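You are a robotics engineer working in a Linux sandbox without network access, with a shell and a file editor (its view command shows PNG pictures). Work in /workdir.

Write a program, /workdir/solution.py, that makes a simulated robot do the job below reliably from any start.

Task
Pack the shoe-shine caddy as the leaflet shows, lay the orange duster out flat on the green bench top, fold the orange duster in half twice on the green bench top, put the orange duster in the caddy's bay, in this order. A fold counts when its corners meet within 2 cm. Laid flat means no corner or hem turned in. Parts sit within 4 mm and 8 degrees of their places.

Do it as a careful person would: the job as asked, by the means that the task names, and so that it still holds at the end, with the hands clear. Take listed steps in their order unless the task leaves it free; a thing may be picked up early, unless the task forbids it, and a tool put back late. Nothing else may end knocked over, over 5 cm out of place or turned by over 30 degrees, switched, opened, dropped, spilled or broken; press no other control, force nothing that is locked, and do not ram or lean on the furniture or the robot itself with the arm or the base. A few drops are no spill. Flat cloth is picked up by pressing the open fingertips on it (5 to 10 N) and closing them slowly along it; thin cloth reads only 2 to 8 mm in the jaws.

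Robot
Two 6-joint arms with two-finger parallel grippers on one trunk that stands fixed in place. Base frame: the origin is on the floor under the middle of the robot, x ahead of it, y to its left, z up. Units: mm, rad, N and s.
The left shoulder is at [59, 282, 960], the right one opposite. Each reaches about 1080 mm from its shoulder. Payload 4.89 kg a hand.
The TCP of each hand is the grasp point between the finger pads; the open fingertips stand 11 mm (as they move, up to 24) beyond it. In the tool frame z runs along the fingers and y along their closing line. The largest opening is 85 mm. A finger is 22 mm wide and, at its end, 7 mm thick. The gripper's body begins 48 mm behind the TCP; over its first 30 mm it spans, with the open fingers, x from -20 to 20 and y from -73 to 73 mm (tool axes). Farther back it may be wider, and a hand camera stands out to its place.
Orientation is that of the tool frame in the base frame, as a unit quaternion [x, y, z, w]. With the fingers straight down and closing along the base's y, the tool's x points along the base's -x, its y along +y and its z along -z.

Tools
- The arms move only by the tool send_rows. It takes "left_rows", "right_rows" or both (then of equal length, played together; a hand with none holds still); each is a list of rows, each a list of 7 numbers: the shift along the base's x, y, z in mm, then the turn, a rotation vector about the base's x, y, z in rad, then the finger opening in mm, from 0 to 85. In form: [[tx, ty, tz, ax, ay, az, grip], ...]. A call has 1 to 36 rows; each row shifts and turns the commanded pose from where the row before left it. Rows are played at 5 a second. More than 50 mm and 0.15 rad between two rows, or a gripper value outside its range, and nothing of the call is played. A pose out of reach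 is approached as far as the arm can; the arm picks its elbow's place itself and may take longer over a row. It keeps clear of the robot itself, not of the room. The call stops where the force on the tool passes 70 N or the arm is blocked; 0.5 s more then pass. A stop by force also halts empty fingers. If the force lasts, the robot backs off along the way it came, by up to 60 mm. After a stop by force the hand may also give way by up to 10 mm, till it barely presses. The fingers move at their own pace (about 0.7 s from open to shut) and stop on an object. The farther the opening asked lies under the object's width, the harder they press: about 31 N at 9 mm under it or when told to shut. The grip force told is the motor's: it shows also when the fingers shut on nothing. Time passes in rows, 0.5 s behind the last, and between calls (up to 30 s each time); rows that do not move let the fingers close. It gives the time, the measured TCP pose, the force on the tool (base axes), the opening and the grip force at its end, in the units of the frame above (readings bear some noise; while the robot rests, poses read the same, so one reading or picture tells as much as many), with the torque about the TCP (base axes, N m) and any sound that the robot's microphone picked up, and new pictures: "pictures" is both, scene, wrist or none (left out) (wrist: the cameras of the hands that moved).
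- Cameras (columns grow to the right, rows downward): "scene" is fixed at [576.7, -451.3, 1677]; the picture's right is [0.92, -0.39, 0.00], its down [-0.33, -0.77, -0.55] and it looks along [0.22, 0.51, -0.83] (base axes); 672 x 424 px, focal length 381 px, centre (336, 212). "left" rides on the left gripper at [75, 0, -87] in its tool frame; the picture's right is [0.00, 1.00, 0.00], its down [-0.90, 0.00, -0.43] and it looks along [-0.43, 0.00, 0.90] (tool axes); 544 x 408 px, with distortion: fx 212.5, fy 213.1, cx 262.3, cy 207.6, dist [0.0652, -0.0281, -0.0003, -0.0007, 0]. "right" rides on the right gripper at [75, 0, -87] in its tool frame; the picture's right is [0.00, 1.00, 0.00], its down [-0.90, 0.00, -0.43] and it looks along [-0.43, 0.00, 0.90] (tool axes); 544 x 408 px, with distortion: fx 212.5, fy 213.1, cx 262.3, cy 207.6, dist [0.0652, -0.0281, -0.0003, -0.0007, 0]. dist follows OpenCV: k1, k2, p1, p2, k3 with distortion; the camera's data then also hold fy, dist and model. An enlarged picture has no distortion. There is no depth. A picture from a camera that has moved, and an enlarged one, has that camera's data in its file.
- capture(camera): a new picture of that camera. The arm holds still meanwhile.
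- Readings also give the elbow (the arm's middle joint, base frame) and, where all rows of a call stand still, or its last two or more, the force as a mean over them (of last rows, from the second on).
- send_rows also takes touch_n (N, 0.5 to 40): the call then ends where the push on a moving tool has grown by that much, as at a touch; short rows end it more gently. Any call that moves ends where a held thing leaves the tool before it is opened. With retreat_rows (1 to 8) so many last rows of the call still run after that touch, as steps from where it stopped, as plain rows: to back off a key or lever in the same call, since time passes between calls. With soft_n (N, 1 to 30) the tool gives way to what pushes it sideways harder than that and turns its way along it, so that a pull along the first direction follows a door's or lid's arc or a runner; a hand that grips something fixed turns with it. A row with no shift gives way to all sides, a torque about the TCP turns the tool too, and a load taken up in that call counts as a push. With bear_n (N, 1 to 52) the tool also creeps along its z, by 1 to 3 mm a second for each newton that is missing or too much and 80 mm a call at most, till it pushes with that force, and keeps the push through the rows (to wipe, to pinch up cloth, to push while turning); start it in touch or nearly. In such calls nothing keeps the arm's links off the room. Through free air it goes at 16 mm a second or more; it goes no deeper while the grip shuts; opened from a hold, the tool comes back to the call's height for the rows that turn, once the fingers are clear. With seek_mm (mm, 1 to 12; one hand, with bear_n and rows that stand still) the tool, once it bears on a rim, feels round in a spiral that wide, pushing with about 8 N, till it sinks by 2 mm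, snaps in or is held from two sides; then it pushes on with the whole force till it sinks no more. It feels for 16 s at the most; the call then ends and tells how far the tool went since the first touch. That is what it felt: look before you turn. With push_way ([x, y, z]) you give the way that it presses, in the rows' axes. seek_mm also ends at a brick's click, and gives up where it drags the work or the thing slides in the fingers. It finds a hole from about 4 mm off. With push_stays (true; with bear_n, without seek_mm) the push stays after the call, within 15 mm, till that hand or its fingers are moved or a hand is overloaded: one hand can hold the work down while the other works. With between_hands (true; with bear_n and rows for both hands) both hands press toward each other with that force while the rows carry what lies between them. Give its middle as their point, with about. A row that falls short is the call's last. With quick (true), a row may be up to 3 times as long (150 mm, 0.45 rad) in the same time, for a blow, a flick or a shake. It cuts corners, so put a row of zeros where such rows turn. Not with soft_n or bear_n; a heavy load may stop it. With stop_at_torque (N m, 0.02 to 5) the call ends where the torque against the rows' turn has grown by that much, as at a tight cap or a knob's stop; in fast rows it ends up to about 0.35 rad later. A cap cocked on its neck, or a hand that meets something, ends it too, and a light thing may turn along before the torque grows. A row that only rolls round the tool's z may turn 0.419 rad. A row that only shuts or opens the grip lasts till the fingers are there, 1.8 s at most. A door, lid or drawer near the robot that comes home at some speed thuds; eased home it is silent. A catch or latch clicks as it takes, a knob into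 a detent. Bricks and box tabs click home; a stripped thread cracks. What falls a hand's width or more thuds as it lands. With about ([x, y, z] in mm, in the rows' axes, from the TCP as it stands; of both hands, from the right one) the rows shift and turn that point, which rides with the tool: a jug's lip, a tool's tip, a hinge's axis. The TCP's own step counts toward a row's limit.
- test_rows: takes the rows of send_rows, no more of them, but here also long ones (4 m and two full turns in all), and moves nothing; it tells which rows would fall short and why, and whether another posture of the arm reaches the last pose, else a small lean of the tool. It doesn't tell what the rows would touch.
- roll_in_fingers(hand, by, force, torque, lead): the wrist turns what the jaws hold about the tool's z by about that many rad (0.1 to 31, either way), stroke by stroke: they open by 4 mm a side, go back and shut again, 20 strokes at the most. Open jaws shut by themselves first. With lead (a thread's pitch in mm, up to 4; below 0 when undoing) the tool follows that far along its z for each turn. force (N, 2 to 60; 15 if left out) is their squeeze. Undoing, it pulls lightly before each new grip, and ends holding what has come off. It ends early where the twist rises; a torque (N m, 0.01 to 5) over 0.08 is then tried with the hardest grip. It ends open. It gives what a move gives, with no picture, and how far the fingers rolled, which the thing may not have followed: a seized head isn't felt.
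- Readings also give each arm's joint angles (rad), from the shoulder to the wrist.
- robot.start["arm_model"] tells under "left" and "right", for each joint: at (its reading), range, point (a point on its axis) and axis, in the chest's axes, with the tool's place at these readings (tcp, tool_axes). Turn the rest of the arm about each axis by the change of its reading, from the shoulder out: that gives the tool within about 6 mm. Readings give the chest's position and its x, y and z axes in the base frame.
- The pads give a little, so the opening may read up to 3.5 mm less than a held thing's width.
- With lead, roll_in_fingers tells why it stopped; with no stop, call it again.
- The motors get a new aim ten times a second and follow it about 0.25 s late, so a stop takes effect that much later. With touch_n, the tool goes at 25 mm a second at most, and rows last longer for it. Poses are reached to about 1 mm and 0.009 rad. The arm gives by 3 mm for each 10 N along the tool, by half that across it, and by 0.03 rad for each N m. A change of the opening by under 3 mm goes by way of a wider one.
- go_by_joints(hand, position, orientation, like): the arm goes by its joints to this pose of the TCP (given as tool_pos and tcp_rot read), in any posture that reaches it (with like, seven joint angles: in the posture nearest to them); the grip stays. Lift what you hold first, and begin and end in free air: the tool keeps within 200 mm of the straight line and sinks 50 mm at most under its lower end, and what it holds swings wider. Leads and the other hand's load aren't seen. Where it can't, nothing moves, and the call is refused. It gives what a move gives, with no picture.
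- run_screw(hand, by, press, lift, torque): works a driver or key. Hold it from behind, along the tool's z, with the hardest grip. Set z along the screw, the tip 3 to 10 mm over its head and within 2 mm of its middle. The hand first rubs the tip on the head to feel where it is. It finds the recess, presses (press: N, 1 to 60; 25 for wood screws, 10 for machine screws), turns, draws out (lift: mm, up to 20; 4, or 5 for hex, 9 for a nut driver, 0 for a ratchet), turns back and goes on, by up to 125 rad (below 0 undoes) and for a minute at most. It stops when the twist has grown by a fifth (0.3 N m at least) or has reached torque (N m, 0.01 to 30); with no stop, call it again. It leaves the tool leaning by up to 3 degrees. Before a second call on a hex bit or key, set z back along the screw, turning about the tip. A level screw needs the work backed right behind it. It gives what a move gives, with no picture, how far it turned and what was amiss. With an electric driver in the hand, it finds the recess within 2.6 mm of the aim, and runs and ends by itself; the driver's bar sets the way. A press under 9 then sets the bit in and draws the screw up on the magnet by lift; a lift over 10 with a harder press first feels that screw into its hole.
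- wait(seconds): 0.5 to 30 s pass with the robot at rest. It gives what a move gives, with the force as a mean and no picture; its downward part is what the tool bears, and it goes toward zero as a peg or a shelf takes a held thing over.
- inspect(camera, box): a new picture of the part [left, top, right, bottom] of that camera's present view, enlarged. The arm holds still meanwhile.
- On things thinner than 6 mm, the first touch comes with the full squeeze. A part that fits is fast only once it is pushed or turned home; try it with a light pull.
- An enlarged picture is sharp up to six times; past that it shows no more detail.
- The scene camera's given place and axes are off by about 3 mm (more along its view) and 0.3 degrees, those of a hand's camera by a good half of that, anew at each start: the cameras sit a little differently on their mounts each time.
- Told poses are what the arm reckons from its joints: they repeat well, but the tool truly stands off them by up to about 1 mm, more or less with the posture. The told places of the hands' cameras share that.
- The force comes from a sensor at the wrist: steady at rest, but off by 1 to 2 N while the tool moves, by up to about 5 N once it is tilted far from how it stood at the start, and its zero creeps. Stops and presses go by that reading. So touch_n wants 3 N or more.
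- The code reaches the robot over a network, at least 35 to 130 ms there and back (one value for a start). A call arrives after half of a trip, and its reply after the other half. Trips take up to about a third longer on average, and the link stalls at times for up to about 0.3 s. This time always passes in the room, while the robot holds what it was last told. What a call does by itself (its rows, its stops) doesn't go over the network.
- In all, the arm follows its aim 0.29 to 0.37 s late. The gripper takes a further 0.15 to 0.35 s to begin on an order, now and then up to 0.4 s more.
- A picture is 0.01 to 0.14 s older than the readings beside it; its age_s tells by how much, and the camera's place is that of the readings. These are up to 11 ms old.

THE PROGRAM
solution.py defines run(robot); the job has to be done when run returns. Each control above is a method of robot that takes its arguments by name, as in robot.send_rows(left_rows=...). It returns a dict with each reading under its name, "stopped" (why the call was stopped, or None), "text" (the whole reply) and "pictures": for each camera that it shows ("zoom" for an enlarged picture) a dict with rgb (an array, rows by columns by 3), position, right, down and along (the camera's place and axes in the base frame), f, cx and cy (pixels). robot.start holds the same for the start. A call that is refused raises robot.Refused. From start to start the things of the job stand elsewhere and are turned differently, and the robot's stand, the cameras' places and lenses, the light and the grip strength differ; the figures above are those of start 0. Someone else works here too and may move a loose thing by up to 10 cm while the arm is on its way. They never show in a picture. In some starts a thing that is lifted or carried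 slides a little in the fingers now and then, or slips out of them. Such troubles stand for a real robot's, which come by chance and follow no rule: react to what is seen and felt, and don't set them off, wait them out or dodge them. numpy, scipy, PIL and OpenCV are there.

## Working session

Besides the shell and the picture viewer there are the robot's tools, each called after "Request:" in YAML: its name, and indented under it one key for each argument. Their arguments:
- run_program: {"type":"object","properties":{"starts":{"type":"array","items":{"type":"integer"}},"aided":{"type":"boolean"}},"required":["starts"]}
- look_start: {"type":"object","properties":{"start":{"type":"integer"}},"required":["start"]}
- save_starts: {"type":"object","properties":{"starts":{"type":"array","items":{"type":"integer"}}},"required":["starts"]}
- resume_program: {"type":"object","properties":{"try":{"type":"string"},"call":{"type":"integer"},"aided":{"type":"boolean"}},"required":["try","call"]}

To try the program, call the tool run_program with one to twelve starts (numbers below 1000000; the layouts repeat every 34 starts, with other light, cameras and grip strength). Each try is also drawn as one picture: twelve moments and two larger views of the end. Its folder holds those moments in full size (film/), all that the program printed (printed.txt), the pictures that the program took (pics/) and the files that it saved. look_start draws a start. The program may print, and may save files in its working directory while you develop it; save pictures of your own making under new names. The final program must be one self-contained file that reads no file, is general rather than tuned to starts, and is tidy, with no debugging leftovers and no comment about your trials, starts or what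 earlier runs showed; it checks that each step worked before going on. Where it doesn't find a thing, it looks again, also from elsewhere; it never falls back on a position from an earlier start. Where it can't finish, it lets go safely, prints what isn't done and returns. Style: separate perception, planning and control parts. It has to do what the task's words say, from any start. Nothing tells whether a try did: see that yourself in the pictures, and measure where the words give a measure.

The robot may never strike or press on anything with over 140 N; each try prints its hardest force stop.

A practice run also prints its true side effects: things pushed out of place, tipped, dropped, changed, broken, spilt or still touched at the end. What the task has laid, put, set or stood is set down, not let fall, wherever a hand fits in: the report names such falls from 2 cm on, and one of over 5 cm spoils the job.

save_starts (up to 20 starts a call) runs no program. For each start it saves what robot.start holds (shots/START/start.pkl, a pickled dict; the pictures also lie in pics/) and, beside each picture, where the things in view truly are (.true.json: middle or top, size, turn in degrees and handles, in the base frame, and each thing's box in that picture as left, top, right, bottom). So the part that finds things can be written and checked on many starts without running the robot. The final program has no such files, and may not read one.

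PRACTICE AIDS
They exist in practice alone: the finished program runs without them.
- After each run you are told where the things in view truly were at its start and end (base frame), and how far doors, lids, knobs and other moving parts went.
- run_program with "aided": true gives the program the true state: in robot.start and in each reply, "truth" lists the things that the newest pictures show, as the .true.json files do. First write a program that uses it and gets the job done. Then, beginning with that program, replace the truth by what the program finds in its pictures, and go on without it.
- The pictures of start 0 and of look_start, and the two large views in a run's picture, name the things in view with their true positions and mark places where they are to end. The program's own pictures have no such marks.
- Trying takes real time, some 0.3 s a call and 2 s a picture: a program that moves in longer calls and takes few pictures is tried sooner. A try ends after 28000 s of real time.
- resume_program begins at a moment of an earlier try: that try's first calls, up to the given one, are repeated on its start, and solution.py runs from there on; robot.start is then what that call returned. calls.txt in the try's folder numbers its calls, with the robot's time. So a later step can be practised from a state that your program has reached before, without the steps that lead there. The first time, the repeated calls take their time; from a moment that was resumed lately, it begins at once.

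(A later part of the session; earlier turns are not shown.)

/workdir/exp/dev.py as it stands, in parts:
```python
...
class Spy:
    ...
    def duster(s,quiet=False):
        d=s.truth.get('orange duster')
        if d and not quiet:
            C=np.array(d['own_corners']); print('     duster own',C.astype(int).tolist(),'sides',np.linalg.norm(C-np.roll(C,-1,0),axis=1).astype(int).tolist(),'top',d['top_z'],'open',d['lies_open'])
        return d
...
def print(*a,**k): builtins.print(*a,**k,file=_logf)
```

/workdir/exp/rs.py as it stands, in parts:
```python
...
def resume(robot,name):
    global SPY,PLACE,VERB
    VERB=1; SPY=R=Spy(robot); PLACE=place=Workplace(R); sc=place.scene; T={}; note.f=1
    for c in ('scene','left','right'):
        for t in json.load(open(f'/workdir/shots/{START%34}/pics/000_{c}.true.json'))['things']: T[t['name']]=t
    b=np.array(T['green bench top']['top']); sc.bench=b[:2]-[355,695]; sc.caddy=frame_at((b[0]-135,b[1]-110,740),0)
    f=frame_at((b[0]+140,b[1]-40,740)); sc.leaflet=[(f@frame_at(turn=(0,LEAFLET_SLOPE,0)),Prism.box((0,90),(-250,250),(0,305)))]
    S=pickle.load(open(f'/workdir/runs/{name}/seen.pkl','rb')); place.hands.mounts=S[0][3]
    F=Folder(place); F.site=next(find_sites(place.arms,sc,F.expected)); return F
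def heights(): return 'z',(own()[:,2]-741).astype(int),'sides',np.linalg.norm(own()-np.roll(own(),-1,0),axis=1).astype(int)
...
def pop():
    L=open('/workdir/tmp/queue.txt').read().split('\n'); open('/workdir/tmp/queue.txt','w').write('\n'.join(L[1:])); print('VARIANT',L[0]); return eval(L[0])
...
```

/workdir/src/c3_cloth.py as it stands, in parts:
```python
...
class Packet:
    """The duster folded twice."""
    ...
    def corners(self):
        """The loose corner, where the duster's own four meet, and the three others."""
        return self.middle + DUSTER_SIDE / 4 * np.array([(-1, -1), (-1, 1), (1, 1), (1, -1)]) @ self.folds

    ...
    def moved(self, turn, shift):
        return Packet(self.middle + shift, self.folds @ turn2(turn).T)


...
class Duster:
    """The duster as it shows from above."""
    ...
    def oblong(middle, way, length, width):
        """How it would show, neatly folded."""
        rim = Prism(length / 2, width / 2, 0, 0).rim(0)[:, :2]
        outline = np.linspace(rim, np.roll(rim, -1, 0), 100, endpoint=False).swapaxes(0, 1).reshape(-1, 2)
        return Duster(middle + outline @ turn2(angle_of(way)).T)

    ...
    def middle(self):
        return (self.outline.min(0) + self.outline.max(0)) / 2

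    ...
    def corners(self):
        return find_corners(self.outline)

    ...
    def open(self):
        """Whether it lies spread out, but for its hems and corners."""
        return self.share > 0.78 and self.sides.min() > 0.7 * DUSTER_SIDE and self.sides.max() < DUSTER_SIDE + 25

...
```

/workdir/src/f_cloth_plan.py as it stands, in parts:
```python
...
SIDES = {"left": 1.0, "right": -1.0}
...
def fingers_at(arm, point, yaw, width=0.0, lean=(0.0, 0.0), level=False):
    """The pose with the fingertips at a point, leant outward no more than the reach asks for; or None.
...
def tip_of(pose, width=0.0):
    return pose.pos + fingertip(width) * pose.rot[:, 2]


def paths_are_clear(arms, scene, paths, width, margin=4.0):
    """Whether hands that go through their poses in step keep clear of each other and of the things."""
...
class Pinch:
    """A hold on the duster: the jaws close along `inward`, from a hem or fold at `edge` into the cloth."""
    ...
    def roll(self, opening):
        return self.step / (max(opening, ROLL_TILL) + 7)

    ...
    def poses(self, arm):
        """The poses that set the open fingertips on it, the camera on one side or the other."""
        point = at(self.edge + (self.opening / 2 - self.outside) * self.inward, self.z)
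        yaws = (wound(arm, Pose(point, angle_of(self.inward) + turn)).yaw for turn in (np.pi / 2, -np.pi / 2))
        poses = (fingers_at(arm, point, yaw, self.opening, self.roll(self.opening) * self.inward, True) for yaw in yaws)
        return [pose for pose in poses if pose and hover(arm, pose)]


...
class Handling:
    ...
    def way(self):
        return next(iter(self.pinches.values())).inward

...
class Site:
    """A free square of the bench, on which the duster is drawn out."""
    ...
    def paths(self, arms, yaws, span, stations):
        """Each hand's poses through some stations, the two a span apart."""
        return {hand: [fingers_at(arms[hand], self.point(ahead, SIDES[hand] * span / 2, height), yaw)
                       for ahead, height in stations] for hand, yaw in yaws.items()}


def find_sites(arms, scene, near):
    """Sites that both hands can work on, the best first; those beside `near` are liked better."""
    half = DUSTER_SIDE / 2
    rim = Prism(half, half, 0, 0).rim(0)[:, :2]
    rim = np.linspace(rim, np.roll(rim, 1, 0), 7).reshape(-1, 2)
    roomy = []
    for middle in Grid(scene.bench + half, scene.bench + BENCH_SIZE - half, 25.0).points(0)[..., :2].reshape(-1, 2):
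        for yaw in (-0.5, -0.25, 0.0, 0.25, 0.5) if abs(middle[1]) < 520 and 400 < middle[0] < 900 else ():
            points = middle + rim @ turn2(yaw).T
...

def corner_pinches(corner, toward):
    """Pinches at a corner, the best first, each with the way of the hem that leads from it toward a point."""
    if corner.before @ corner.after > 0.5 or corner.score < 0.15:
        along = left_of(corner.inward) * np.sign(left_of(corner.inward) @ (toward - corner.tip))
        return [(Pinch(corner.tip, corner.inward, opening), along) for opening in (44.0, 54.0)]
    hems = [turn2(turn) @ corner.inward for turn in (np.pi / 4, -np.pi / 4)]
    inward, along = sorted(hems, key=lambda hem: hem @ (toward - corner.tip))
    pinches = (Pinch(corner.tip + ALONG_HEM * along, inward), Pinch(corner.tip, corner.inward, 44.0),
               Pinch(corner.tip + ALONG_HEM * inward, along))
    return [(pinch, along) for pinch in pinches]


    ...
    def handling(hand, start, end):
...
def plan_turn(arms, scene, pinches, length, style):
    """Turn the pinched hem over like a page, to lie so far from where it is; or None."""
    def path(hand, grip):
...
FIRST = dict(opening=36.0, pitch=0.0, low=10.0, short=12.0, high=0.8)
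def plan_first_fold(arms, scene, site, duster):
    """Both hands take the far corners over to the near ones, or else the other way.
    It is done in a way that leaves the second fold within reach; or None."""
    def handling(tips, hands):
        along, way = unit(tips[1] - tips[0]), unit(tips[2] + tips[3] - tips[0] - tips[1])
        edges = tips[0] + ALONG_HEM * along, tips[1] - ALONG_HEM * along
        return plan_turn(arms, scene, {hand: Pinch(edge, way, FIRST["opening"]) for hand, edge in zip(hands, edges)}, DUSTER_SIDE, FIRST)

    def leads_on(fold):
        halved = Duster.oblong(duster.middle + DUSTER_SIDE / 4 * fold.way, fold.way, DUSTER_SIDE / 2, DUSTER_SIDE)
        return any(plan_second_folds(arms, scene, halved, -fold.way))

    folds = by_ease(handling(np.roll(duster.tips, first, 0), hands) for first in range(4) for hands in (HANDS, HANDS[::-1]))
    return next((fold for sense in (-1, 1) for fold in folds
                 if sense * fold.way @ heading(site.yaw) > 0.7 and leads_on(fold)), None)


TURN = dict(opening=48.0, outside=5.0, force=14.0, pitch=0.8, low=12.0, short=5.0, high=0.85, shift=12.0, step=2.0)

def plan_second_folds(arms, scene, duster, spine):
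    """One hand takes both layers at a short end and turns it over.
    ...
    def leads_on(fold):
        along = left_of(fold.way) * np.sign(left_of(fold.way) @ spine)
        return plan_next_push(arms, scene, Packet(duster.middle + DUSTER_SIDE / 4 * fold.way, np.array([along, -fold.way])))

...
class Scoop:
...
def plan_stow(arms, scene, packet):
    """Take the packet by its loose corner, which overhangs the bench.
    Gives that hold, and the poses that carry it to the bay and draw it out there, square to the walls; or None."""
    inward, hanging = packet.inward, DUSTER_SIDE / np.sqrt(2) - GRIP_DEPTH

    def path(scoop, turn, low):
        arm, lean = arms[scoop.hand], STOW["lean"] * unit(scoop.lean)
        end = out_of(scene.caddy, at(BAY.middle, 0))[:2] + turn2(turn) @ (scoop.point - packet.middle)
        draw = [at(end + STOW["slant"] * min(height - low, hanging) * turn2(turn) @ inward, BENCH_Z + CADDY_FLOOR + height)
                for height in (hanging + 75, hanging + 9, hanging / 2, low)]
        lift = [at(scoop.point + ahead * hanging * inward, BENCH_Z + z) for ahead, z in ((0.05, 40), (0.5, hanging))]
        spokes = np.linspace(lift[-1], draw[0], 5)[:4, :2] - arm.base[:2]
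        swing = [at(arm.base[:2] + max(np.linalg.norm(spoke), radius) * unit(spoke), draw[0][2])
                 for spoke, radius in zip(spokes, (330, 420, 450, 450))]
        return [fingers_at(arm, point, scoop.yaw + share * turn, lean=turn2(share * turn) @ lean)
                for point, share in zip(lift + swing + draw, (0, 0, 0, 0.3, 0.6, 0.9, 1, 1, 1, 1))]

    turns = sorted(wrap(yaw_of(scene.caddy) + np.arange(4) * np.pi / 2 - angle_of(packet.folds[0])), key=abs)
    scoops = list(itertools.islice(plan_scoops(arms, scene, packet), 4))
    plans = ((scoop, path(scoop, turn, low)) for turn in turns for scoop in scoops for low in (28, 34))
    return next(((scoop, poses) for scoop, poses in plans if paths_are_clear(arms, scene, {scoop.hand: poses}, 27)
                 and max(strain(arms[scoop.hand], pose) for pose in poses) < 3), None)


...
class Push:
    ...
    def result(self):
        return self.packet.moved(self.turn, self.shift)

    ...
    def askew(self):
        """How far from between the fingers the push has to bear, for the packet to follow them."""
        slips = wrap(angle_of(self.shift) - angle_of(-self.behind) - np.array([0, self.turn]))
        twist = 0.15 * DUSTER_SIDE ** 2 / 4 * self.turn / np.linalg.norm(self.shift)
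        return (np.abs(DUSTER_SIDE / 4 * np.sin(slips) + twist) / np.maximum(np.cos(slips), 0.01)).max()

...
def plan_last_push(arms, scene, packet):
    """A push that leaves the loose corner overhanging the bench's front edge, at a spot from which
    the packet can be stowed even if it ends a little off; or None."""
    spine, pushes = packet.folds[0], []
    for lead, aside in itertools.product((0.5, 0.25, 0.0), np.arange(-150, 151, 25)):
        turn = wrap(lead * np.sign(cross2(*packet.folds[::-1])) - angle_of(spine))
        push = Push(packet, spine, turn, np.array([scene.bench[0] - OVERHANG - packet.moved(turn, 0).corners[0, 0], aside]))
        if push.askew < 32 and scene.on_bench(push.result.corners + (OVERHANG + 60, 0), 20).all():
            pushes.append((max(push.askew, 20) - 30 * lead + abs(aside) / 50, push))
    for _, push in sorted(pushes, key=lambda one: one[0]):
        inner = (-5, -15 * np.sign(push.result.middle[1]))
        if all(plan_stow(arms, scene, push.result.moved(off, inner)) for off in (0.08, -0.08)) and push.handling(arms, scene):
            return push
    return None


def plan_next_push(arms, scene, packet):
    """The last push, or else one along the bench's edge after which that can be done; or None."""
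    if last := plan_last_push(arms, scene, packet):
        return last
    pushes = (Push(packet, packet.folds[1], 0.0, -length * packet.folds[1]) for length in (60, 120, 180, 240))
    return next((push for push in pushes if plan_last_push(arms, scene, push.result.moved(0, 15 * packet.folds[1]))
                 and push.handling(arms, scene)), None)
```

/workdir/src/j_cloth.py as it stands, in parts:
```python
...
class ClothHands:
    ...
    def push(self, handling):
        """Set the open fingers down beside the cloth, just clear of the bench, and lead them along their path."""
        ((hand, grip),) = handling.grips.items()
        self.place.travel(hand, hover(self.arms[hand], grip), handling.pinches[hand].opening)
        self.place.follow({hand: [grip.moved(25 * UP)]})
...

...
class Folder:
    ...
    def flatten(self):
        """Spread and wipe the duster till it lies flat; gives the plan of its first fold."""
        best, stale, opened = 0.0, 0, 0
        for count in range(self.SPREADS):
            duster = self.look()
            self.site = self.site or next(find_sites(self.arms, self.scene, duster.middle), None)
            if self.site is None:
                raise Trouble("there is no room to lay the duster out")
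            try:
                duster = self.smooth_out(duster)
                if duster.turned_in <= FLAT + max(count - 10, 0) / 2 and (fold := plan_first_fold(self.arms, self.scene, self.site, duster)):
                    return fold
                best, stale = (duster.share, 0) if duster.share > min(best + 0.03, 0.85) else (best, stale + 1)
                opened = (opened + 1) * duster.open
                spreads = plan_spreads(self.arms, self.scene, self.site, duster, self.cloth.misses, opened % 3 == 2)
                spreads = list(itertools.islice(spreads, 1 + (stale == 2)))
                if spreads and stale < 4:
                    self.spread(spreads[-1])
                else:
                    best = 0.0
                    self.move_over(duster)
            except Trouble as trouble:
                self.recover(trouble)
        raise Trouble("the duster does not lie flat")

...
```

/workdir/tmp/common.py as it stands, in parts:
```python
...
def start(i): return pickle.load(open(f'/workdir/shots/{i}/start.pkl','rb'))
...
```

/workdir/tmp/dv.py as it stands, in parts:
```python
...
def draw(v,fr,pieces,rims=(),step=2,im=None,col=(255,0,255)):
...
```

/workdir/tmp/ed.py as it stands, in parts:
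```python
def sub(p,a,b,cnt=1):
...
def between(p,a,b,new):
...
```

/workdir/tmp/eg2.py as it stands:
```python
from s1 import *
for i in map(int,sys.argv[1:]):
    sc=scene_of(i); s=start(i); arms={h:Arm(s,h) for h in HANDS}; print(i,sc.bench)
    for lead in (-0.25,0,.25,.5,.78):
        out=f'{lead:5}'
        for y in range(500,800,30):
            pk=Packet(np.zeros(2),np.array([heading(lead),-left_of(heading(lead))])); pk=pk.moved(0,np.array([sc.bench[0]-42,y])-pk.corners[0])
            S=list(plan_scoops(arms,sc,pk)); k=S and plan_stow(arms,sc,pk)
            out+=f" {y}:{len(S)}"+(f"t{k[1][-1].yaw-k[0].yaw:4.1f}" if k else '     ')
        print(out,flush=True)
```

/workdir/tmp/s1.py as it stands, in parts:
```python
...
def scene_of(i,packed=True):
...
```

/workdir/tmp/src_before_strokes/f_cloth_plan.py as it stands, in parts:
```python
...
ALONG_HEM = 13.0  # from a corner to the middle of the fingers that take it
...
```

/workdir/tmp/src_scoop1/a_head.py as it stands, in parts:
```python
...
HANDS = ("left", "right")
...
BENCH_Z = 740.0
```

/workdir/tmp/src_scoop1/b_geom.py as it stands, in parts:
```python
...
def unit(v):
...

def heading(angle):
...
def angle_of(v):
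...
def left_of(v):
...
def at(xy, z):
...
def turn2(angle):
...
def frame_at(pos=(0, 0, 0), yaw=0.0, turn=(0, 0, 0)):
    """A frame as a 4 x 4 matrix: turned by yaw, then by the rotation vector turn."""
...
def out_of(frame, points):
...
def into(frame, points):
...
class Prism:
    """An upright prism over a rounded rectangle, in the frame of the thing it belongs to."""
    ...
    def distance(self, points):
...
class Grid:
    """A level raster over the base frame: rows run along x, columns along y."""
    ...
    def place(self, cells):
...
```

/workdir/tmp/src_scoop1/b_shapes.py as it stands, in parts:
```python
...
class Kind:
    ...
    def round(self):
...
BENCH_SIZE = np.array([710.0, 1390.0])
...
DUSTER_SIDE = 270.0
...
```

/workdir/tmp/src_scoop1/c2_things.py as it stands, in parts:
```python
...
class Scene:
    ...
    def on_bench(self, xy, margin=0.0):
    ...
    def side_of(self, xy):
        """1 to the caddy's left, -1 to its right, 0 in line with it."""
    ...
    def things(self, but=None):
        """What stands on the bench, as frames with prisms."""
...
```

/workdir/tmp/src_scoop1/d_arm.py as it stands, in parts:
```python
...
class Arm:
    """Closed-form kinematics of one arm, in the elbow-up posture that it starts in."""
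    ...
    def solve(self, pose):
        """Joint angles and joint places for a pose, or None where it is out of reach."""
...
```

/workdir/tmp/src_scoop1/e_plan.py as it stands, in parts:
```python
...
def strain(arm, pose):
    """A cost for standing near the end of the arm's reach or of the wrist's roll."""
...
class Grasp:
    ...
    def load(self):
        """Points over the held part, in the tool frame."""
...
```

```bash
cd /workdir/tmp; python3 - <<'E'
from ed import *
sub('src/f_cloth_plan.py','''((0.05, 40), (0.5, hanging))]''','''((0.05, 40), (0.6, 0.9 * hanging))]''')
E
cat > eg3.py <<'E'
from s1 import *
import s1
i=6; sc=scene_of(i); s=start(i); arms={h:Arm(s,h) for h in HANDS}
old=paths_are_clear
def spy(arms,scene,paths,width,margin=4.0):
    r=old(arms,scene,paths,width,margin)
    if width==27:
        (h,P),=paths.items()
        if P[-1] and -2.3<P[-1].yaw-P[0].yaw<-1: print(f'{P[0].yaw:.1f} {P[-1].yaw-P[0].yaw:.1f}',''.join('N' if p is None else 'c' if not old(arms,scene,{h:[p]},27) else 's' if strain(arms[h],p)>=3 else '.' for p in P),[round(float(np.linalg.norm(p.lean)),2) for p in P if p], [round(float(arms[h].solve(p)[0][5]),1) for p in P if p])
    return r
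s1.paths_are_clear=spy
for lead,y in ((.25,590),(.25,620),(0,620),(0,650)):
    pk=Packet(np.zeros(2),np.array([heading(lead),-left_of(heading(lead))])); pk=pk.moved(0,np.array([sc.bench[0]-42,y])-pk.corners[0]); print(lead,y); plan_stow(arms,sc,pk)
E
python3 eg3.py
```

```text
0.25 590
0.7 -1.8 .N.......c [0.8, 0.8, 0.8, 0.8, 0.8, 0.8, 0.8, 0.8, 0.8] [-1.3, -0.9, -0.6, -0.6, -0.9, -0.8, -0.8, -1.0, -1.0]
0.7 -1.8 .N.......c [0.8, 0.8, 0.8, 0.8, 0.8, 0.8, 0.8, 0.8, 0.8] [-1.3, -0.9, -0.6, -0.6, -0.9, -0.8, -0.9, -1.0, -1.0]
3.9 -1.8 .N.......c [0.8, 0.8, 0.8, 0.8, 0.8, 0.8, 0.8, 0.8, 0.8] [1.8, 2.3, 2.5, 2.5, 2.3, 2.3, 2.3, 2.2, 2.1]
3.9 -1.8 .N.......c [0.8, 0.8, 0.8, 0.8, 0.8, 0.8, 0.8, 0.8, 0.8] [1.8, 2.3, 2.5, 2.5, 2.3, 2.3, 2.3, 2.2, 2.1]
3.9 -1.8 .N.......c [0.8, 0.8, 0.8, 0.8, 0.8, 0.8, 0.8, 0.8, 0.8] [1.8, 2.3, 2.5, 2.5, 2.3, 2.3, 2.3, 2.2, 2.1]
3.9 -1.8 .N.......c [0.8, 0.8, 0.8, 0.8, 0.8, 0.8, 0.8, 0.8, 0.8] [1.8, 2.3, 2.5, 2.5, 2.3, 2.3, 2.3, 2.2, 2.1]
0.25 620
4.2 -1.8 .N.......c [0.8, 0.8, 0.8, 0.8, 0.8, 0.8, 0.8, 0.8, 0.8] [1.9, 2.4, 2.7, 2.8, 2.5, 2.6, 2.6, 2.4, 2.3]
4.2 -1.8 .N........ [0.8, 0.8, 0.8, 0.8, 0.8, 0.8, 0.8, 0.8, 0.8] [1.9, 2.4, 2.7, 2.8, 2.5, 2.6, 2.6, 2.4, 2.3]
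4.2 -1.8 .N.......c [0.8, 0.8, 0.8, 0.8, 0.8, 0.8, 0.8, 0.8, 0.8] [1.9, 2.4, 2.7, 2.8, 2.5, 2.6, 2.6, 2.4, 2.3]
4.2 -1.8 .N........ [0.8, 0.8, 0.8, 0.8, 0.8, 0.8, 0.8, 0.8, 0.8] [1.9, 2.4, 2.7, 2.8, 2.5, 2.6, 2.6, 2.4, 2.3]
0.7 -1.8 .........c [0.8, 0.8, 0.8, 0.8, 0.8, 0.8, 0.8, 0.8, 0.8, 0.8] [-1.3, -1.1, -0.9, -0.7, -0.7, -0.9, -0.8, -0.8, -1.0, -1.0]
0.7 -1.8 .........c [0.8, 0.8, 0.8, 0.8, 0.8, 0.8, 0.8, 0.8, 0.8, 0.8] [-1.3, -1.1, -0.9, -0.7, -0.7, -0.9, -0.8, -0.9, -1.0, -1.0]
3.9 -1.8 .........c [0.8, 0.8, 0.8, 0.8, 0.8, 0.8, 0.8, 0.8, 0.8, 0.8] [1.9, 2.0, 2.2, 2.4, 2.5, 2.3, 2.3, 2.3, 2.2, 2.1]
3.9 -1.8 .........c [0.8, 0.8, 0.8, 0.8, 0.8, 0.8, 0.8, 0.8, 0.8, 0.8] [1.9, 2.0, 2.2, 2.4, 2.5, 2.3, 2.3, 2.3, 2.2, 2.1]
0 620
0.8 -1.6 .N.......c [0.8, 0.8, 0.8, 0.8, 0.8, 0.8, 0.8, 0.8, 0.8] [-1.3, -0.9, -0.5, -0.4, -0.6, -0.5, -0.6, -0.7, -0.8]
0.8 -1.6 .N........ [0.8, 0.8, 0.8, 0.8, 0.8, 0.8, 0.8, 0.8, 0.8] [-1.3, -0.9, -0.5, -0.4, -0.6, -0.5, -0.6, -0.7, -0.8]
3.9 -1.6 .N.......c [0.8, 0.8, 0.8, 0.8, 0.8, 0.8, 0.8, 0.8, 0.8] [1.9, 2.3, 2.6, 2.7, 2.5, 2.6, 2.6, 2.4, 2.3]
3.9 -1.6 .N........ [0.8, 0.8, 0.8, 0.8, 0.8, 0.8, 0.8, 0.8, 0.8] [1.9, 2.3, 2.6, 2.7, 2.5, 2.6, 2.6, 2.4, 2.3]
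0.8 -1.6 .N.......c [0.8, 0.8, 0.8, 0.8, 0.8, 0.8, 0.8, 0.8, 0.8] [-1.3, -0.9, -0.5, -0.4, -0.6, -0.5, -0.6, -0.7, -0.8]
0.8 -1.6 .N........ [0.8, 0.8, 0.8, 0.8, 0.8, 0.8, 0.8, 0.8, 0.8] [-1.3, -0.9, -0.5, -0.4, -0.6, -0.5, -0.6, -0.7, -0.8]
3.9 -1.6 .N.......c [0.8, 0.8, 0.8, 0.8, 0.8, 0.8, 0.8, 0.8, 0.8] [1.9, 2.3, 2.6, 2.7, 2.5, 2.6, 2.6, 2.4, 2.3]
3.9 -1.6 .N........ [0.8, 0.8, 0.8, 0.8, 0.8, 0.8, 0.8, 0.8, 0.8] [1.9, 2.3, 2.6, 2.7, 2.5, 2.6, 2.6, 2.4, 2.3]
0 650
0.8 -1.6 .N.......c [0.8, 0.8, 0.8, 0.8, 0.8, 0.8, 0.8, 0.8, 0.8] [-1.3, -0.9, -0.6, -0.5, -0.6, -0.5, -0.6, -0.7, -0.8]
0.8 -1.6 .N........ [0.8, 0.8, 0.8, 0.8, 0.8, 0.8, 0.8, 0.8, 0.8] [-1.3, -0.9, -0.6, -0.5, -0.6, -0.5, -0.6, -0.7, -0.8]
3.9 -1.6 .N.......c [0.8, 0.8, 0.8, 0.8, 0.8, 0.8, 0.8, 0.8, 0.8] [1.9, 2.2, 2.5, 2.7, 2.5, 2.6, 2.6, 2.4, 2.3]
3.9 -1.6 .N........ [0.8, 0.8, 0.8, 0.8, 0.8, 0.8, 0.8, 0.8, 0.8] [1.9, 2.2, 2.5, 2.7, 2.5, 2.6, 2.6, 2.4, 2.3]
0.8 -1.6 .N.......c [0.8, 0.8, 0.8, 0.8, 0.8, 0.8, 0.8, 0.8, 0.8] [-1.3, -0.9, -0.6, -0.5, -0.6, -0.5, -0.6, -0.7, -0.8]
0.8 -1.6 .N........ [0.8, 0.8, 0.8, 0.8, 0.8, 0.8, 0.8, 0.8, 0.8] [-1.3, -0.9, -0.6, -0.5, -0.6, -0.5, -0.6, -0.7, -0.8]
3.9 -1.6 .N.......c [0.8, 0.8, 0.8, 0.8, 0.8, 0.8, 0.8, 0.8, 0.8] [1.9, 2.2, 2.5, 2.7, 2.5, 2.6, 2.6, 2.4, 2.3]
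3.9 -1.6 .N........ [0.8, 0.8, 0.8, 0.8, 0.8, 0.8, 0.8, 0.8, 0.8] [1.9, 2.2, 2.5, 2.7, 2.5, 2.6, 2.6, 2.4, 2.3]
```

```bash
cd /workdir/tmp; python3 - <<'E'
from ed import *
between('src/f_cloth_plan.py','        lift = [at(scoop.point + ahead','    turns = sorted(','''        spokes = np.linspace(scoop.point + 0.6 * hanging * inward, draw[0][:2], 5)[[0, 0, 1, 2, 3]] - arm.base[:2]
        swing = [at(arm.base[:2] + max(np.linalg.norm(spoke), radius) * unit(spoke), z)
                 for spoke, radius, z in zip(spokes, (330, 350, 420, 450, 450), [BENCH_Z + 0.9 * hanging] + 4 * [draw[0][2]])]
        points = [at(scoop.point + 8 * inward, BENCH_Z + 40), *swing, *draw]
        return [fingers_at(arm, point, scoop.yaw + share * turn, lean=turn2(share * turn) @ lean)
                for point, share in zip(points, (0, 0, 0, 0.3, 0.6, 0.9, 1, 1, 1, 1))]

''')
sub('src/f_cloth_plan.py','for low in (28, 34))','for low in (34, 39))')
E
python3 eg2.py 6 & python3 eg2.py 9 > o9; wait; cat o9
cat > site4.py <<'E'
from s1 import *
def shifted(i,bx,by):
    sc=scene_of(i); d=np.array([bx,by])-(sc.bench+BENCH_SIZE/2); T=frame_at(at(d,0))
    sc.bench=sc.bench+d; sc.caddy=T@sc.caddy; sc.leaflet=[(T@f,p) for f,p in sc.leaflet]
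    for p in sc.parts: p.frame=None if p.frame is None else T@p.frame
    return sc
def chain(arms,sc,site):
    f=plan_first_fold(arms,sc,site,Duster.oblong(site.middle,heading(site.yaw),270,270))
    if not f: return ' NO FOLD'
    half=Duster.oblong(site.middle+67.5*f.way,f.way,135,270); g=next(plan_second_folds(arms,sc,half,-f.way))
    pk=Packet(site.middle+67.5*(f.way+g.way),np.array([-f.way,-g.way])); out=f" f1 {f.way[0]:.0f} f2 {g.way[1]:.0f}"
    for _ in range(3):
        p=plan_next_push(arms,sc,pk)
        if not p: return out+' NO PUSH'
        pk=p.result; out+=f" push {p.turn:.2f} {p.shift.astype(int)}"
        k=plan_stow(arms,sc,pk)
        if k: q,path=k; return out+f" tip {pk.corners[0].astype(int)} {q.hand[0]} psi {angle_of(q.lean):.2f} {np.linalg.norm(q.lean):.2f} turn {path[-1].yaw-q.yaw:.1f} low {tip_of(path[-1])[2]-752:.0f} lean {np.linalg.norm(path[-1].lean):.2f}"
    return out+' NO END'
if __name__=='__main__':
  for a in sys.argv[1:]:
    i,*b=map(int,a.split(',')); sc=shifted(i,*b) if b else scene_of(i); s=start(i); arms={h:Arm(s,h) for h in HANDS}; t0=time.time()
    near=out_of(sc.caddy,(-30,290,0))[:2]; site=next(find_sites(arms,sc,near),None); t1=time.time()
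    if not site: print(a,'NO SITE'); continue
    print(f"{i} {(sc.bench+BENCH_SIZE/2).astype(int)} site {site.middle.astype(int)} {site.yaw}"+chain(arms,sc,site),f'{t1-t0:.0f}+{time.time()-t1:.0f}s',flush=True)
E
(python3 site4.py 0 1 3 4 6 8 6,580,0 & python3 site4.py 9 11 12 13 16 17 6,580,200 ; wait) 2>&1 | sort -n
```

```text
6 [ 225. -545.]
-0.25 500:0      530:0      560:3t-1.3 590:7t-1.3 620:10t-1.3 650:11t-1.3 680:11t-1.3 710:11t-1.3 740:11t-1.3 770:11t-1.3
    0 500:0      530:0      560:0      590:3t-1.6 620:7t-1.6 650:11t-1.6 680:11t-1.6 710:11t-1.6 740:11t-1.6 770:11t-1.6
 0.25 500:0      530:0      560:0      590:3t-1.8 620:6t-1.8 650:8t-1.8 680:12t-1.8 710:12t-1.8 740:12t-1.8 770:12t-1.8
  0.5 500:0      530:0      560:0      590:0      620:4t-2.1 650:8t-2.1 680:8t-2.1 710:12t-2.1 740:12t-2.1 770:12t-2.1
 0.78 500:0      530:0      560:0      590:0      620:0      650:4t-2.4 680:8      710:8t-2.4 740:8t-2.4 770:12t-2.4
9 [ 275. -595.]
-0.25 500:0      530:2t-1.3 560:5t 0.2 590:7t-1.3 620:10t-1.3 650:11t-1.3 680:11t-1.3 710:11t-1.3 740:11t-1.3 770:11t-1.3
    0 500:0      530:0      560:2t-1.6 590:5t 0.0 620:9t-1.6 650:11t-1.6 680:11t-1.6 710:11t-1.6 740:11t-1.6 770:11t-1.6
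 0.25 500:0      530:0      560:0      590:3t-0.2 620:6t-0.2 650:10t-1.8 680:12t-1.8 710:12t-1.8 740:12t-1.8 770:12t-1.8
  0.5 500:0      530:0      560:0      590:2t-2.1 620:6t-0.5 650:8      680:10t-2.1 710:12t-2.1 740:12t-2.1 770:12t-2.1
 0.78 500:0      530:0      560:0      590:0      620:2      650:4t-0.8 680:8      710:8t-2.4 740:8t-2.4 770:12t-2.4
0 [980 200] site [ 835 -260] 0.25 NO FOLD 0+0s
<string>:2219: RuntimeWarning: invalid value encountered in scalar divide
<string>:2219: RuntimeWarning: invalid value encountered in scalar divide
1 [630   0] site [560 340] -0.25 f1 -1 f2 1 push 0.25 [-210  100] tip [233 589] l psi -1.09 1.20 turn 0.0 low 34 lean 0.80 2+2s
3 [780  50] site [635 315] -0.25 f1 -1 f2 1 push 0.25 [-135   25] NO PUSH 2+2s
4 [730 100] site [585 365] -0.25 f1 -1 f2 1 push 0.25 [-135   25] tip [333 539] l psi -0.79 1.35 turn 0.0 low 34 lean 0.80 2+3s
6 [580   0] site [510 240] -0.25 f1 -1 f2 1 push 0.00 [ 44 174] push 0.25 [-255   50] tip [183 614] l psi -0.79 1.35 turn -1.6 low 34 lean 0.80 2+8s
6 [580 150] site [510 365] 0.0 f1 -1 f2 1 push 0.00 [ 0 60] push 0.00 [-192   50] tip [183 610] l psi -0.79 1.35 turn -1.6 low 34 lean 0.80 2+6s
6 [580 200] site [ 560 -260] 0.0 NO FOLD 2+2s
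8 [930 200] site [ 785 -260] 0.25 f1 -1 f2 1 push 0.25 [-78 -25] tip [ 533 -209] l psi -0.29 1.35 turn -0.5 low 34 lean 0.80 1+2s
9 [630 100] site [560 365] -0.25 f1 -1 f2 1 push 0.25 [-210   75] tip [233 589] l psi -1.09 1.20 turn 0.0 low 34 lean 0.80 2+2s
11 [980   0] site [835 240] -0.25 NO FOLD 1+0s
12 [580 150] site [ 560 -335] 0.25 NO FOLD 2+2s
13 [930 150] site [810 390] -0.5 f1 -1 f2 1 push 0.75 [-168   50] tip [533 580] l psi -0.54 1.35 turn -0.2 low 34 lean 0.80 1+1s
16 [780  50] site [635 315] -0.25 f1 -1 f2 1 push 0.25 [-135   25] NO PUSH 2+3s
17 [780 150] site [660 415] -0.5 f1 -1 f2 1 push 0.75 [-168   50] tip [383 605] l psi -0.54 1.35 turn -0.2 low 34 lean 0.80 2+1s
```

```bash
cd /workdir/tmp; cat > eg4.py <<'E'
from site4 import *
import s1
for i in (0,11):
    sc=scene_of(i); s=start(i); arms={h:Arm(s,h) for h in HANDS}; near=out_of(sc.caddy,(-30,290,0))[:2]
    for site in itertools.islice(find_sites(arms,sc,near),5):
      for dx in (0,-15):
        d=Duster.oblong(site.middle+(dx,0),heading(site.yaw),270,270); old=s1.plan_second_folds; s1.plan_second_folds=lambda *a:[1]
        f=plan_first_fold(arms,sc,site,d); s1.plan_second_folds=old
        out=f'{i} {site.middle} {site.yaw} {dx} f1 {f and f.way}'
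        if f:
            half=Duster.oblong(d.middle+67.5*f.way,f.way,135,270); o2=s1.plan_next_push; s1.plan_next_push=lambda *a:1; G=list(plan_second_folds(arms,sc,half,-f.way)); s1.plan_next_push=o2
            for g in G: p=plan_next_push(arms,sc,Packet(d.middle+67.5*(f.way+g.way),np.array([-f.way,-g.way]))); out+=f' | f2 {g.way} {p and (round(p.turn,2),p.shift)}'
        print(out,flush=True)
E
python3 eg4.py; grep -h "seen" ../runs/10[0-5]_start{215,249,181,147}*/dev.txt 2>/dev/null | head -0; python3 - <<'E'
import pickle,glob
for f in sorted(glob.glob('/workdir/runs/09[0-9]*/rec.pkl')+glob.glob('/workdir/runs/10[0-5]*/rec.pkl')):
    n=int(f.split('start')[1].split('/')[0])
    if n%34 in (0,11,8,2,15,18):
        for r in pickle.load(open(f,'rb')):
            if r['kind']=='fold1': print(f[14:27],n%34,r['way'].round(2),r['after']['C'][:,:2].mean(0).round())
E
```

```text
0 [ 835. -260.] 0.25 0 f1 [0.97 0.25] | f2 [-0.25  0.97] None
0 [ 835. -260.] 0.25 -15 f1 [-0.97 -0.25] | f2 [-0.25  0.97] (np.float64(0.25), array([-63.3, -25. ]))
0 [ 835. -285.] 0.25 0 f1 [0.97 0.25] | f2 [-0.25  0.97] None
0 [ 835. -285.] 0.25 -15 f1 [0.97 0.25] | f2 [-0.25  0.97] None
0 [ 835. -235.] 0.25 0 f1 [0.97 0.25] | f2 [-0.25  0.97] None
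0 [ 835. -235.] 0.25 -15 f1 [-0.97 -0.25] | f2 [-0.25  0.97] (np.float64(0.25), array([-63.3, -25. ]))
0 [ 810. -235.] 0.0 0 f1 [1. 0.] | f2 [0. 1.] None
0 [ 810. -235.] 0.0 -15 f1 None
0 [ 810. -210.] 0.0 0 f1 [1. 0.]
0 [ 810. -210.] 0.0 -15 f1 [1. 0.]
11 [835. 240.] -0.25 0 f1 [ 0.97 -0.25] | f2 [0.25 0.97] None | f2 [-0.25 -0.97] None
11 [835. 240.] -0.25 -15 f1 [-0.97  0.25] | f2 [0.25 0.97] (np.float64(0.5), array([-106.2,   25. ])) | f2 [-0.25 -0.97] (np.float64(-0.25), array([-63.3,  25. ]))
11 [835. 265.] -0.25 0 f1 [ 0.97 -0.25] | f2 [0.25 0.97] None | f2 [-0.25 -0.97] None
11 [835. 265.] -0.25 -15 f1 [-0.97  0.25] | f2 [0.25 0.97] (np.float64(0.5), array([-106.2,   25. ])) | f2 [-0.25 -0.97] (np.float64(-0.25), array([-63.3,  25. ]))
11 [810. 215.] 0.0 0 f1 [1. 0.] | f2 [0. 1.] None | f2 [ 0. -1.] None
11 [810. 215.] 0.0 -15 f1 [1. 0.] | f2 [0. 1.] None | f2 [ 0. -1.] None
11 [835. 215.] -0.25 0 f1 [ 0.97 -0.25] | f2 [0.25 0.97] None | f2 [-0.25 -0.97] None
11 [835. 215.] -0.25 -15 f1 [-0.97  0.25] | f2 [0.25 0.97] (np.float64(0.5), array([-106.2,   25. ])) | f2 [-0.25 -0.97] (np.float64(-0.25), array([-63.3,  25. ]))
11 [810. 190.] 0.0 0 f1 [1. 0.] | f2 [0. 1.] None
11 [810. 190.] 0.0 -15 f1 [1. 0.] | f2 [0. 1.] None
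090_start68/r 0 [0.98 0.18] [ 914. -248.]
090_start68/r 0 [0.98 0.18] [ 977. -267.]
090_start68/r 0 [0.98 0.2 ] [ 916. -256.]
090_start68/r 0 [0.98 0.2 ] [ 944. -249.]
090_start70/r 2 [-0.88  0.48] [683. 421.]
090_start86/r 18 [-0.86  0.51] [690. 436.]
090_start86/r 18 [-0.86  0.51] [694. 435.]
098_start215/ 11 [-0.92  0.4 ] [669. 291.]
098_start219/ 15 [-0.92  0.38] [686. 370.]
098_start222/ 18 [-0.85  0.52] [678. 424.]
105_start240/ 2 [-0.8   0.59] [660. 432.]
105_start240/ 2 [-0.86  0.5 ] [663. 443.]
105_start240/ 2 [-0.86  0.5 ] [663. 445.]
105_start249/ 11 [-0.96  0.27] [691. 267.]
105_start249/ 11 [-0.96  0.27] [688. 266.]
```

```bash
cd /workdir/tmp; python3 - <<'E'
from ed import *
between('src/f_cloth_plan.py','def find_sites(','def corner_pinches(','''def find_site(arms, scene, near):
    """The best site on which both hands can do the whole work, rather on the side of `near`; or None."""
    half = DUSTER_SIDE / 2
    rim = Prism(half, half, 0, 0).rim(0)[:, :2]
    rim = np.linspace(rim, np.roll(rim, 1, 0), 7).reshape(-1, 2)
    roomy = []
    for middle in Grid(scene.bench + (half + 13, half), scene.bench + BENCH_SIZE - half, 25.0).points(0)[..., :2].reshape(-1, 2):
        for yaw in (-0.5, -0.25, 0.0, 0.25, 0.5) if abs(middle[1]) < 560 and 400 < middle[0] < 900 else ():
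            points = middle + rim @ turn2(yaw).T
            if scene.on_bench(points, 32).all():
                points = np.c_[points, np.full(len(points), BENCH_Z + 10)]
                room = min(piece.distance(into(frame, points)).min() for frame, piece in scene.things())
                if room > 35:
                    roomy.append((Site(middle, yaw), room))

    def cost(site, room):
        far = max(np.linalg.norm((site.point(half, SIDES[hand] * half, 0) - arms[hand].base)[:2]) for hand in HANDS)
        close = min(np.linalg.norm((site.point(-half, y, 0) - arm.base)[:2]) for arm in arms.values() for y in (-half, 0, half))
        across = scene.side_of(site.middle) != scene.side_of(near)
        return ((max(far - 840, 0) / 100) ** 2 + (max(370 - close, 0) / 50) ** 2 + (max(90 - room, 0) / 50) ** 2
                + 1.5 * across + site.yaw ** 2)

    def workable(site):
        yaws = {hand: site.yaw - SIDES[hand] * np.pi / 2 for hand in HANDS}
        corners = {hand: site.point(half + 10, SIDES[hand] * half, 0)[:2] for hand in HANDS}
        return (all(Pinch(corner, unit(site.middle - corner)).poses(arms[hand]) for hand, corner in corners.items())
                and paths_are_clear(arms, scene, site.paths(arms, yaws, DUSTER_SIDE, site.DRAW), 40, 15))

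    rejected = []
    while roomy:
        sides = [scene.side_of(site.middle) for site in rejected]
        roomy.sort(key=lambda one: -cost(*one) - 0.5 * sides.count(scene.side_of(one[0].middle)))
        while roomy and not workable(site := roomy.pop()[0]):
            pass
        if plan_first_fold(arms, scene, site, Duster.oblong(site.middle, heading(site.yaw), DUSTER_SIDE, DUSTER_SIDE)):
            return site
        rejected.append(site)
        print('rej',site.middle,site.yaw)
        if len(rejected)>12: break
    return None


''')
sub('src/f_cloth_plan.py','''    """Both hands take the far corners over to the near ones, or else the other way.
    It is done in a way that leaves the second fold within reach; or None."""''','''    """Both hands take the far corners over to the near ones, if that leaves the rest within reach; or None."""''')
between('src/f_cloth_plan.py','    def handling(tips, hands):','TURN = dict(','''    far = np.argmax(duster.side_middles @ heading(site.yaw))
    right, left, *near = np.roll(duster.tips, -far, 0)
    along, way = unit(left - right), unit(sum(near) - left - right)
    pinches = {"left": Pinch(left - ALONG_HEM * along, way), "right": Pinch(right + ALONG_HEM * along, way)}
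    fold = plan_turn(arms, scene, pinches, DUSTER_SIDE, FIRST)
    halved = Duster.oblong(duster.middle + DUSTER_SIDE / 4 * way, way, DUSTER_SIDE / 2, DUSTER_SIDE)
    return fold if fold and any(plan_second_folds(arms, scene, halved, -way)) else None


''')
sub('src/f_cloth_plan.py','''        inner = (-5, -15 * np.sign(push.result.middle[1]))
        if all(plan_stow(arms, scene, push.result.moved(off, inner)) for off in (0.08, -0.08)) and push.handling(arms, scene):''','''        ends = (push.result.moved(turn, (-5, aside)) for turn, aside in ((0, -25), (0.1, -15), (0, 0), (-0.1, 15), (0, 25)))
        if all(plan_stow(arms, scene, end) for end in ends) and push.handling(arms, scene):''')
sub('src/f_cloth_plan.py','''self.turn / np.linalg.norm(self.shift)''','''self.turn / (1 + np.linalg.norm(self.shift))''')
sub('src/j_cloth.py','next(find_sites(self.arms, self.scene, duster.middle), None)','find_site(self.arms, self.scene, duster.middle)')
sub('exp/rs.py','next(find_sites(place.arms,sc,F.expected))','None')
sub('tmp/site4.py','next(find_sites(arms,sc,near),None)','find_site(arms,sc,near)')
E
grep -n find_sites ../exp/cl.py ../exp/all.py ../exp/drop.py; (python3 site4.py 0 1 3 4 6 8 6,580,0 & python3 site4.py 9 11 12 13 16 17 6,580,200 ; wait) 2>&1
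```

```text
0 [980 200] site [ 823 -260] 0.25 f1 -1 f2 1 push 0.25 [-66 -25] tip [ 583 -209] l psi -0.29 1.35 turn -0.5 low 34 lean 0.80 1+2s
9 [630 100] site [548 365] -0.25 f1 -1 f2 1 push 0.25 [-198   75] tip [233 589] l psi -1.09 1.20 turn 0.0 low 34 lean 0.80 4+4s
11 [980   0] site [823 240] -0.25 f1 -1 f2 1 push 0.50 [-109   25] tip [583 395] l psi -0.54 1.35 turn -0.2 low 34 lean 0.80 1+2s
1 [630   0] site [548 290] -0.25 f1 -1 f2 1 push 0.00 [14 58] push 0.25 [-213  100] tip [233 597] l psi -1.09 1.20 turn 0.0 low 34 lean 0.80 4+6s
rej [ 573. -335.] 0.25
rej [ 548. -335.] 0.25
12 [580 150] site [498 365] -0.25 f1 -1 f2 1 push 0.25 [-198  100] tip [183 614] l psi -0.79 1.35 turn -1.6 low 34 lean 0.80 6+6s
13 [930 150] site [798 390] -0.5 f1 -1 f2 1 push 0.75 [-156   50] tip [533 580] l psi -0.54 1.35 turn -0.2 low 34 lean 0.80 2+2s
3 [780  50] site [623 315] -0.25 f1 -1 f2 1 push 0.00 [14 58] push 0.25 [-138   50] tip [383 572] l psi -0.79 1.35 turn 0.0 low 34 lean 0.80 6+15s
4 [730 100] site [573 365] -0.25 f1 -1 f2 1 push 0.25 [-123   25] tip [333 539] l psi -0.79 1.35 turn 0.0 low 34 lean 0.80 3+3s
16 [780  50] site [623 315] -0.25 f1 -1 f2 1 push 0.00 [14 58] push 0.25 [-138   50] tip [383 572] l psi -0.79 1.35 turn 0.0 low 34 lean 0.80 7+14s
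17 [780 150] site [648 415] -0.5 f1 -1 f2 1 push 0.50 [-170   75] tip [383 649] l psi -0.79 1.35 turn 0.0 low 34 lean 0.80 3+4s
6 [580 150] site [523 340] 0.0 f1 -1 f2 1 push 0.00 [  0 120] push 0.00 [-205   25] tip [183 620] l psi -0.79 1.35 turn -1.6 low 34 lean 0.80 5+12s
8 [930 200] site [ 773 -260] 0.25 f1 -1 f2 1 push 0.25 [-66 -25] tip [ 533 -209] l psi -0.29 1.35 turn -0.5 low 34 lean 0.80 2+2s
6 [580   0] site [523 290] -0.25 f1 -1 f2 1 push 0.00 [ 29 116] push 0.25 [-253   50] tip [183 605] l psi -0.79 1.35 turn -1.6 low 34 lean 0.80 5+9s
rej [ 573. -260.] 0.0
6 [580 200] site [523 390] 0.0 f1 -1 f2 1 push 0.00 [ 0 60] push 0.00 [-205   25] tip [183 610] l psi -0.79 1.35 turn -1.6 low 34 lean 0.80 8+15s
```

```bash
cd /workdir/tmp; python3 - <<'E'
from ed import *
between('src/f_cloth_plan.py','    rejected = []\n    while roomy:','def corner_pinches(','''    def leads_on(site):
        return plan_first_fold(arms, scene, site, Duster.oblong(site.middle, heading(site.yaw), DUSTER_SIDE, DUSTER_SIDE))

    by_side = {}
    for site, _ in sorted(roomy, key=lambda one: cost(*one)):
        by_side.setdefault(scene.side_of(site.middle), []).append(site)
    queues = [filter(workable, sites) for sites in by_side.values()]
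    return next((site for queue in 5 * queues for site in itertools.islice(queue, 3) if leads_on(site)), None)


''')
E
cd ..; cat exp/cl.py; cat tmp/cs.sh; grep -v "^      call" runs/105_start243/dev.txt | cut -c1-150 | head -60
```

```text
import json
BUDGET=[1500,1350]
def vary(F): pass
def job(place):
    T={}
    for c in ('scene','left','right'):
        for s in (START%34,START%34+34):
            for t in json.load(open(f'/workdir/shots/{s}/pics/000_{c}.true.json'))['things']: T[t['name']]=t
    for p,hole in zip(place.scene.parts,[h for k in LEAFLET_ORDER for h in k.holes]):
        p.hole=hole; t=T.get(p.name)
        if t: p.frame=frame_at((*t['centre'][:2],740),np.radians(t['yaw']))
    while True:
        F=Folder(place); vary(F); F.finish(); print('DONE')
#!/bin/bash
# compact cloth summary of a run
for d in /workdir/runs/$1_start${2:-*}; do echo; echo "=== ${d##*start} $(head -1 $d/dev.txt | cut -c1-18)"; sed -n '2,$p' $d/dev.txt | sed -n "${FROM:-1,\$}p" | grep -v "call \|caddy  \|laid  " | sed -E 's/^\[([0-9]+) [0-9]+ r[0-9]+\] seen /\1/; s/^\[[^]]*\] pinched //; s/ g[0-9]+//g; s/duster: //; s/; looking again//; s/    step /s/; s/it is not in the jaws/LOST/; s/, /,/g; s/ true / /; s/[0-9.]+\///; s/ \[[0-9,]+\] box/ box/; s/ top [0-9.]+//; s/( [-0-9]:[01]\.[0-9])+//; s/  +/ /g' | awk '{printf "%s|", $0} /FLAT|DONE|FOLD.*(True|False)$/ {printf "\n"}'; done
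bench [880.  50.] err [-5.  5.] caddy err [ 1.4 -0.1] leaflet 2
[24 47 r40] seen  0.44/0.44 3:0.9 0:0.8 2:0.8 1:0.0 
[31 65 r61] pinched  l:0 r:2 w2.7 g19 w2.4 g17
[49 107 r132] seen  0.43/0.44 1:0.7 2:0.7 -:0.3 0:0.1 
[56 125 r151] pinched  l:1 r:2 w2.7 g18 w2.4 g22
[78 169 r222] seen  1.02/0.99 in 19 true [-2, -1, -27, -14] z [3, 15, 13, 0] 
[86 190 r241] pinched  l:0 r:3 w2.7 g17 w2.4 g20
[111 238 r318] seen  0.81/0.81 in 64 true [-60, 3, -113, -27] z [7, 0, 0, 1] 
[118 257 r342] pinched  l:1 r:2 w2.4 g21 w2.4 g20
[136 295 r416] seen  1.02/0.99 in 16 true [3, 3, -17, -18] z [2, 11, 10, 0] 
[144 316 r438] pinched  l:0 r:3 w2.7 g18 w2.4 g16
[170 365 r516] seen  0.81/0.8 in 65 true [-57, 8, -84, -48] z [1, 0, 0, 1] 
[177 384 r536] pinched  l:1 r:2 w2.7 g19 w2.4 g26
[196 423 r594] seen  1.01/0.98 in 28 true [3, 6, -25, -45] z [2, 11, 10, 0] 
[204 443 r615] pinched  l:2 r:- w2.4 g26 w3.7 g26
[221 481 r670] seen  0.99/0.97 in 37 true [2, 1, -32, -58] z [0, 11, 2, 0] 
[228 499 r688] pinched  l:1 r:0 w2.4 g17 w2.4 g18
[253 543 r764] seen  1.02/0.98 in 20 true [3, 2, -14, -23] z [6, 9, 8, 32] 
[261 565 r785] pinched  l:1 r:0 w2.0 g26 w2.4 g18
[282 606 r846] seen  1.02/0.99 in 17 true [1, 6, -11, -20] z [5, 0, 7, 31] 
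[289 625 r869] pinched  l:1 r:0 w2.4 g18 w2.4 g16
[306 661 r935] seen  1.02/0.99 in 16 true [5, 0, -10, -20] z [5, 0, 7, 31] 
[314 682 r961] pinched  l:1 r:0 w2.7 g23 w2.4 g16
[331 718 r1024] seen  1.02/0.99 in 16 true [5, 0, -10, -19] z [5, 0, 7, 31] 
[338 736 r1046] pinched  l:1 r:0 w2.4 g17 w2.4 g18
[355 772 r1114] seen  1.02/0.99 in 16 true [5, 0, -11, -20] z [4, 0, 7, 31] 
[362 792 r1140] pinched  l:1 r:0 w2.4 g26 w2.4 g22
[379 828 r1208] seen  1.02/0.99 in 16 true [5, 1, -10, -18] z [5, 0, 7, 31] 
[386 846 r1230] pinched  l:1 r:0 w2.4 g20 w2.4 g18
[405 885 r1295] seen  1.02/1.0 in 16 true [5, 0, -10, -19] z [5, 0, 7, 31] 
[412 903 r1316] pinched  l:1 r:0 w2.4 g26 w2.4 g16
[427 937 r1367] seen  1.02/1.0 in 16 true [6, 0, -9, -20] z [5, 0, 7, 31] 
GAVE UP KeyError('budget')
real 1366.908659696579
```

```bash
cd /workdir; cat tmp/sv.py | head -30; python3 - <<'E'
import pickle,cv2,numpy as np
L=pickle.load(open('/workdir/runs/105_start243/log.pkl','rb'))
im=[p['rgb'] for n,c,p,t in L if n in (221,253,355,427)]
cv2.imwrite('/workdir/tmp/a.png',np.vstack([np.hstack([cv2.resize(i[...,::-1],(600,450)) for i in im[k:k+2]]) for k in (0,2)]))
E
```

```text
# sv.py cols w run_start:n,n,.. ... : rectified looks at the duster with its true corners (robot at the bottom)
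from common import *
exec(load_src('a','b','c'))
cols,w=int(sys.argv[1]),int(sys.argv[2]); ims=[]
for spec in sys.argv[3:]:
    r,ns=spec.split(':'); d=f'/workdir/runs/{r}'; ns=[int(x) for x in ns.split(',')]
    L={n:p for n,c,p,t in pickle.load(open(d+'/log.pkl','rb')) if c=='zoom' and n in ns}; S={x[0]:x for x in pickle.load(open(d+'/seen.pkl','rb'))}
    for n in ns:
        _,o,t,m=S[n]; v=View(L[n]); c=(o.min(0)+o.max(0))/2; R=max(np.ptp(o,axis=0).max()/2+12,90); k=2*R/w; z=float(os.environ.get('Z',742))
        u,x=np.mgrid[R:-R:-k,R:-R:-k]; P=np.dstack([c[0]+u,c[1]+x,0*u+z]); im=v.sample(v.rgb,P).copy()
        for i,q in enumerate(np.array(t['own_corners'])):
            p=v.on_plane(v.project(q[None]),z)[0]; y,x=(R-(p[0]-c[0]))/k,(R-(p[1]-c[1]))/k
            cv2.circle(im,(int(x),int(y)),2,(0,0,255),-1); cv2.putText(im,f'{i}:{q[2]-741:.0f}',(int(np.clip(x+2,0,w-40)),int(np.clip(y+12,10,w-4))),0,.4,(255,255,255))
        cv2.putText(im,f"{r[-2:]}/{n}",(w//2-25,w//2),0,.5,(0,0,0)); ims.append(im)
sheet(ims,cols)
```

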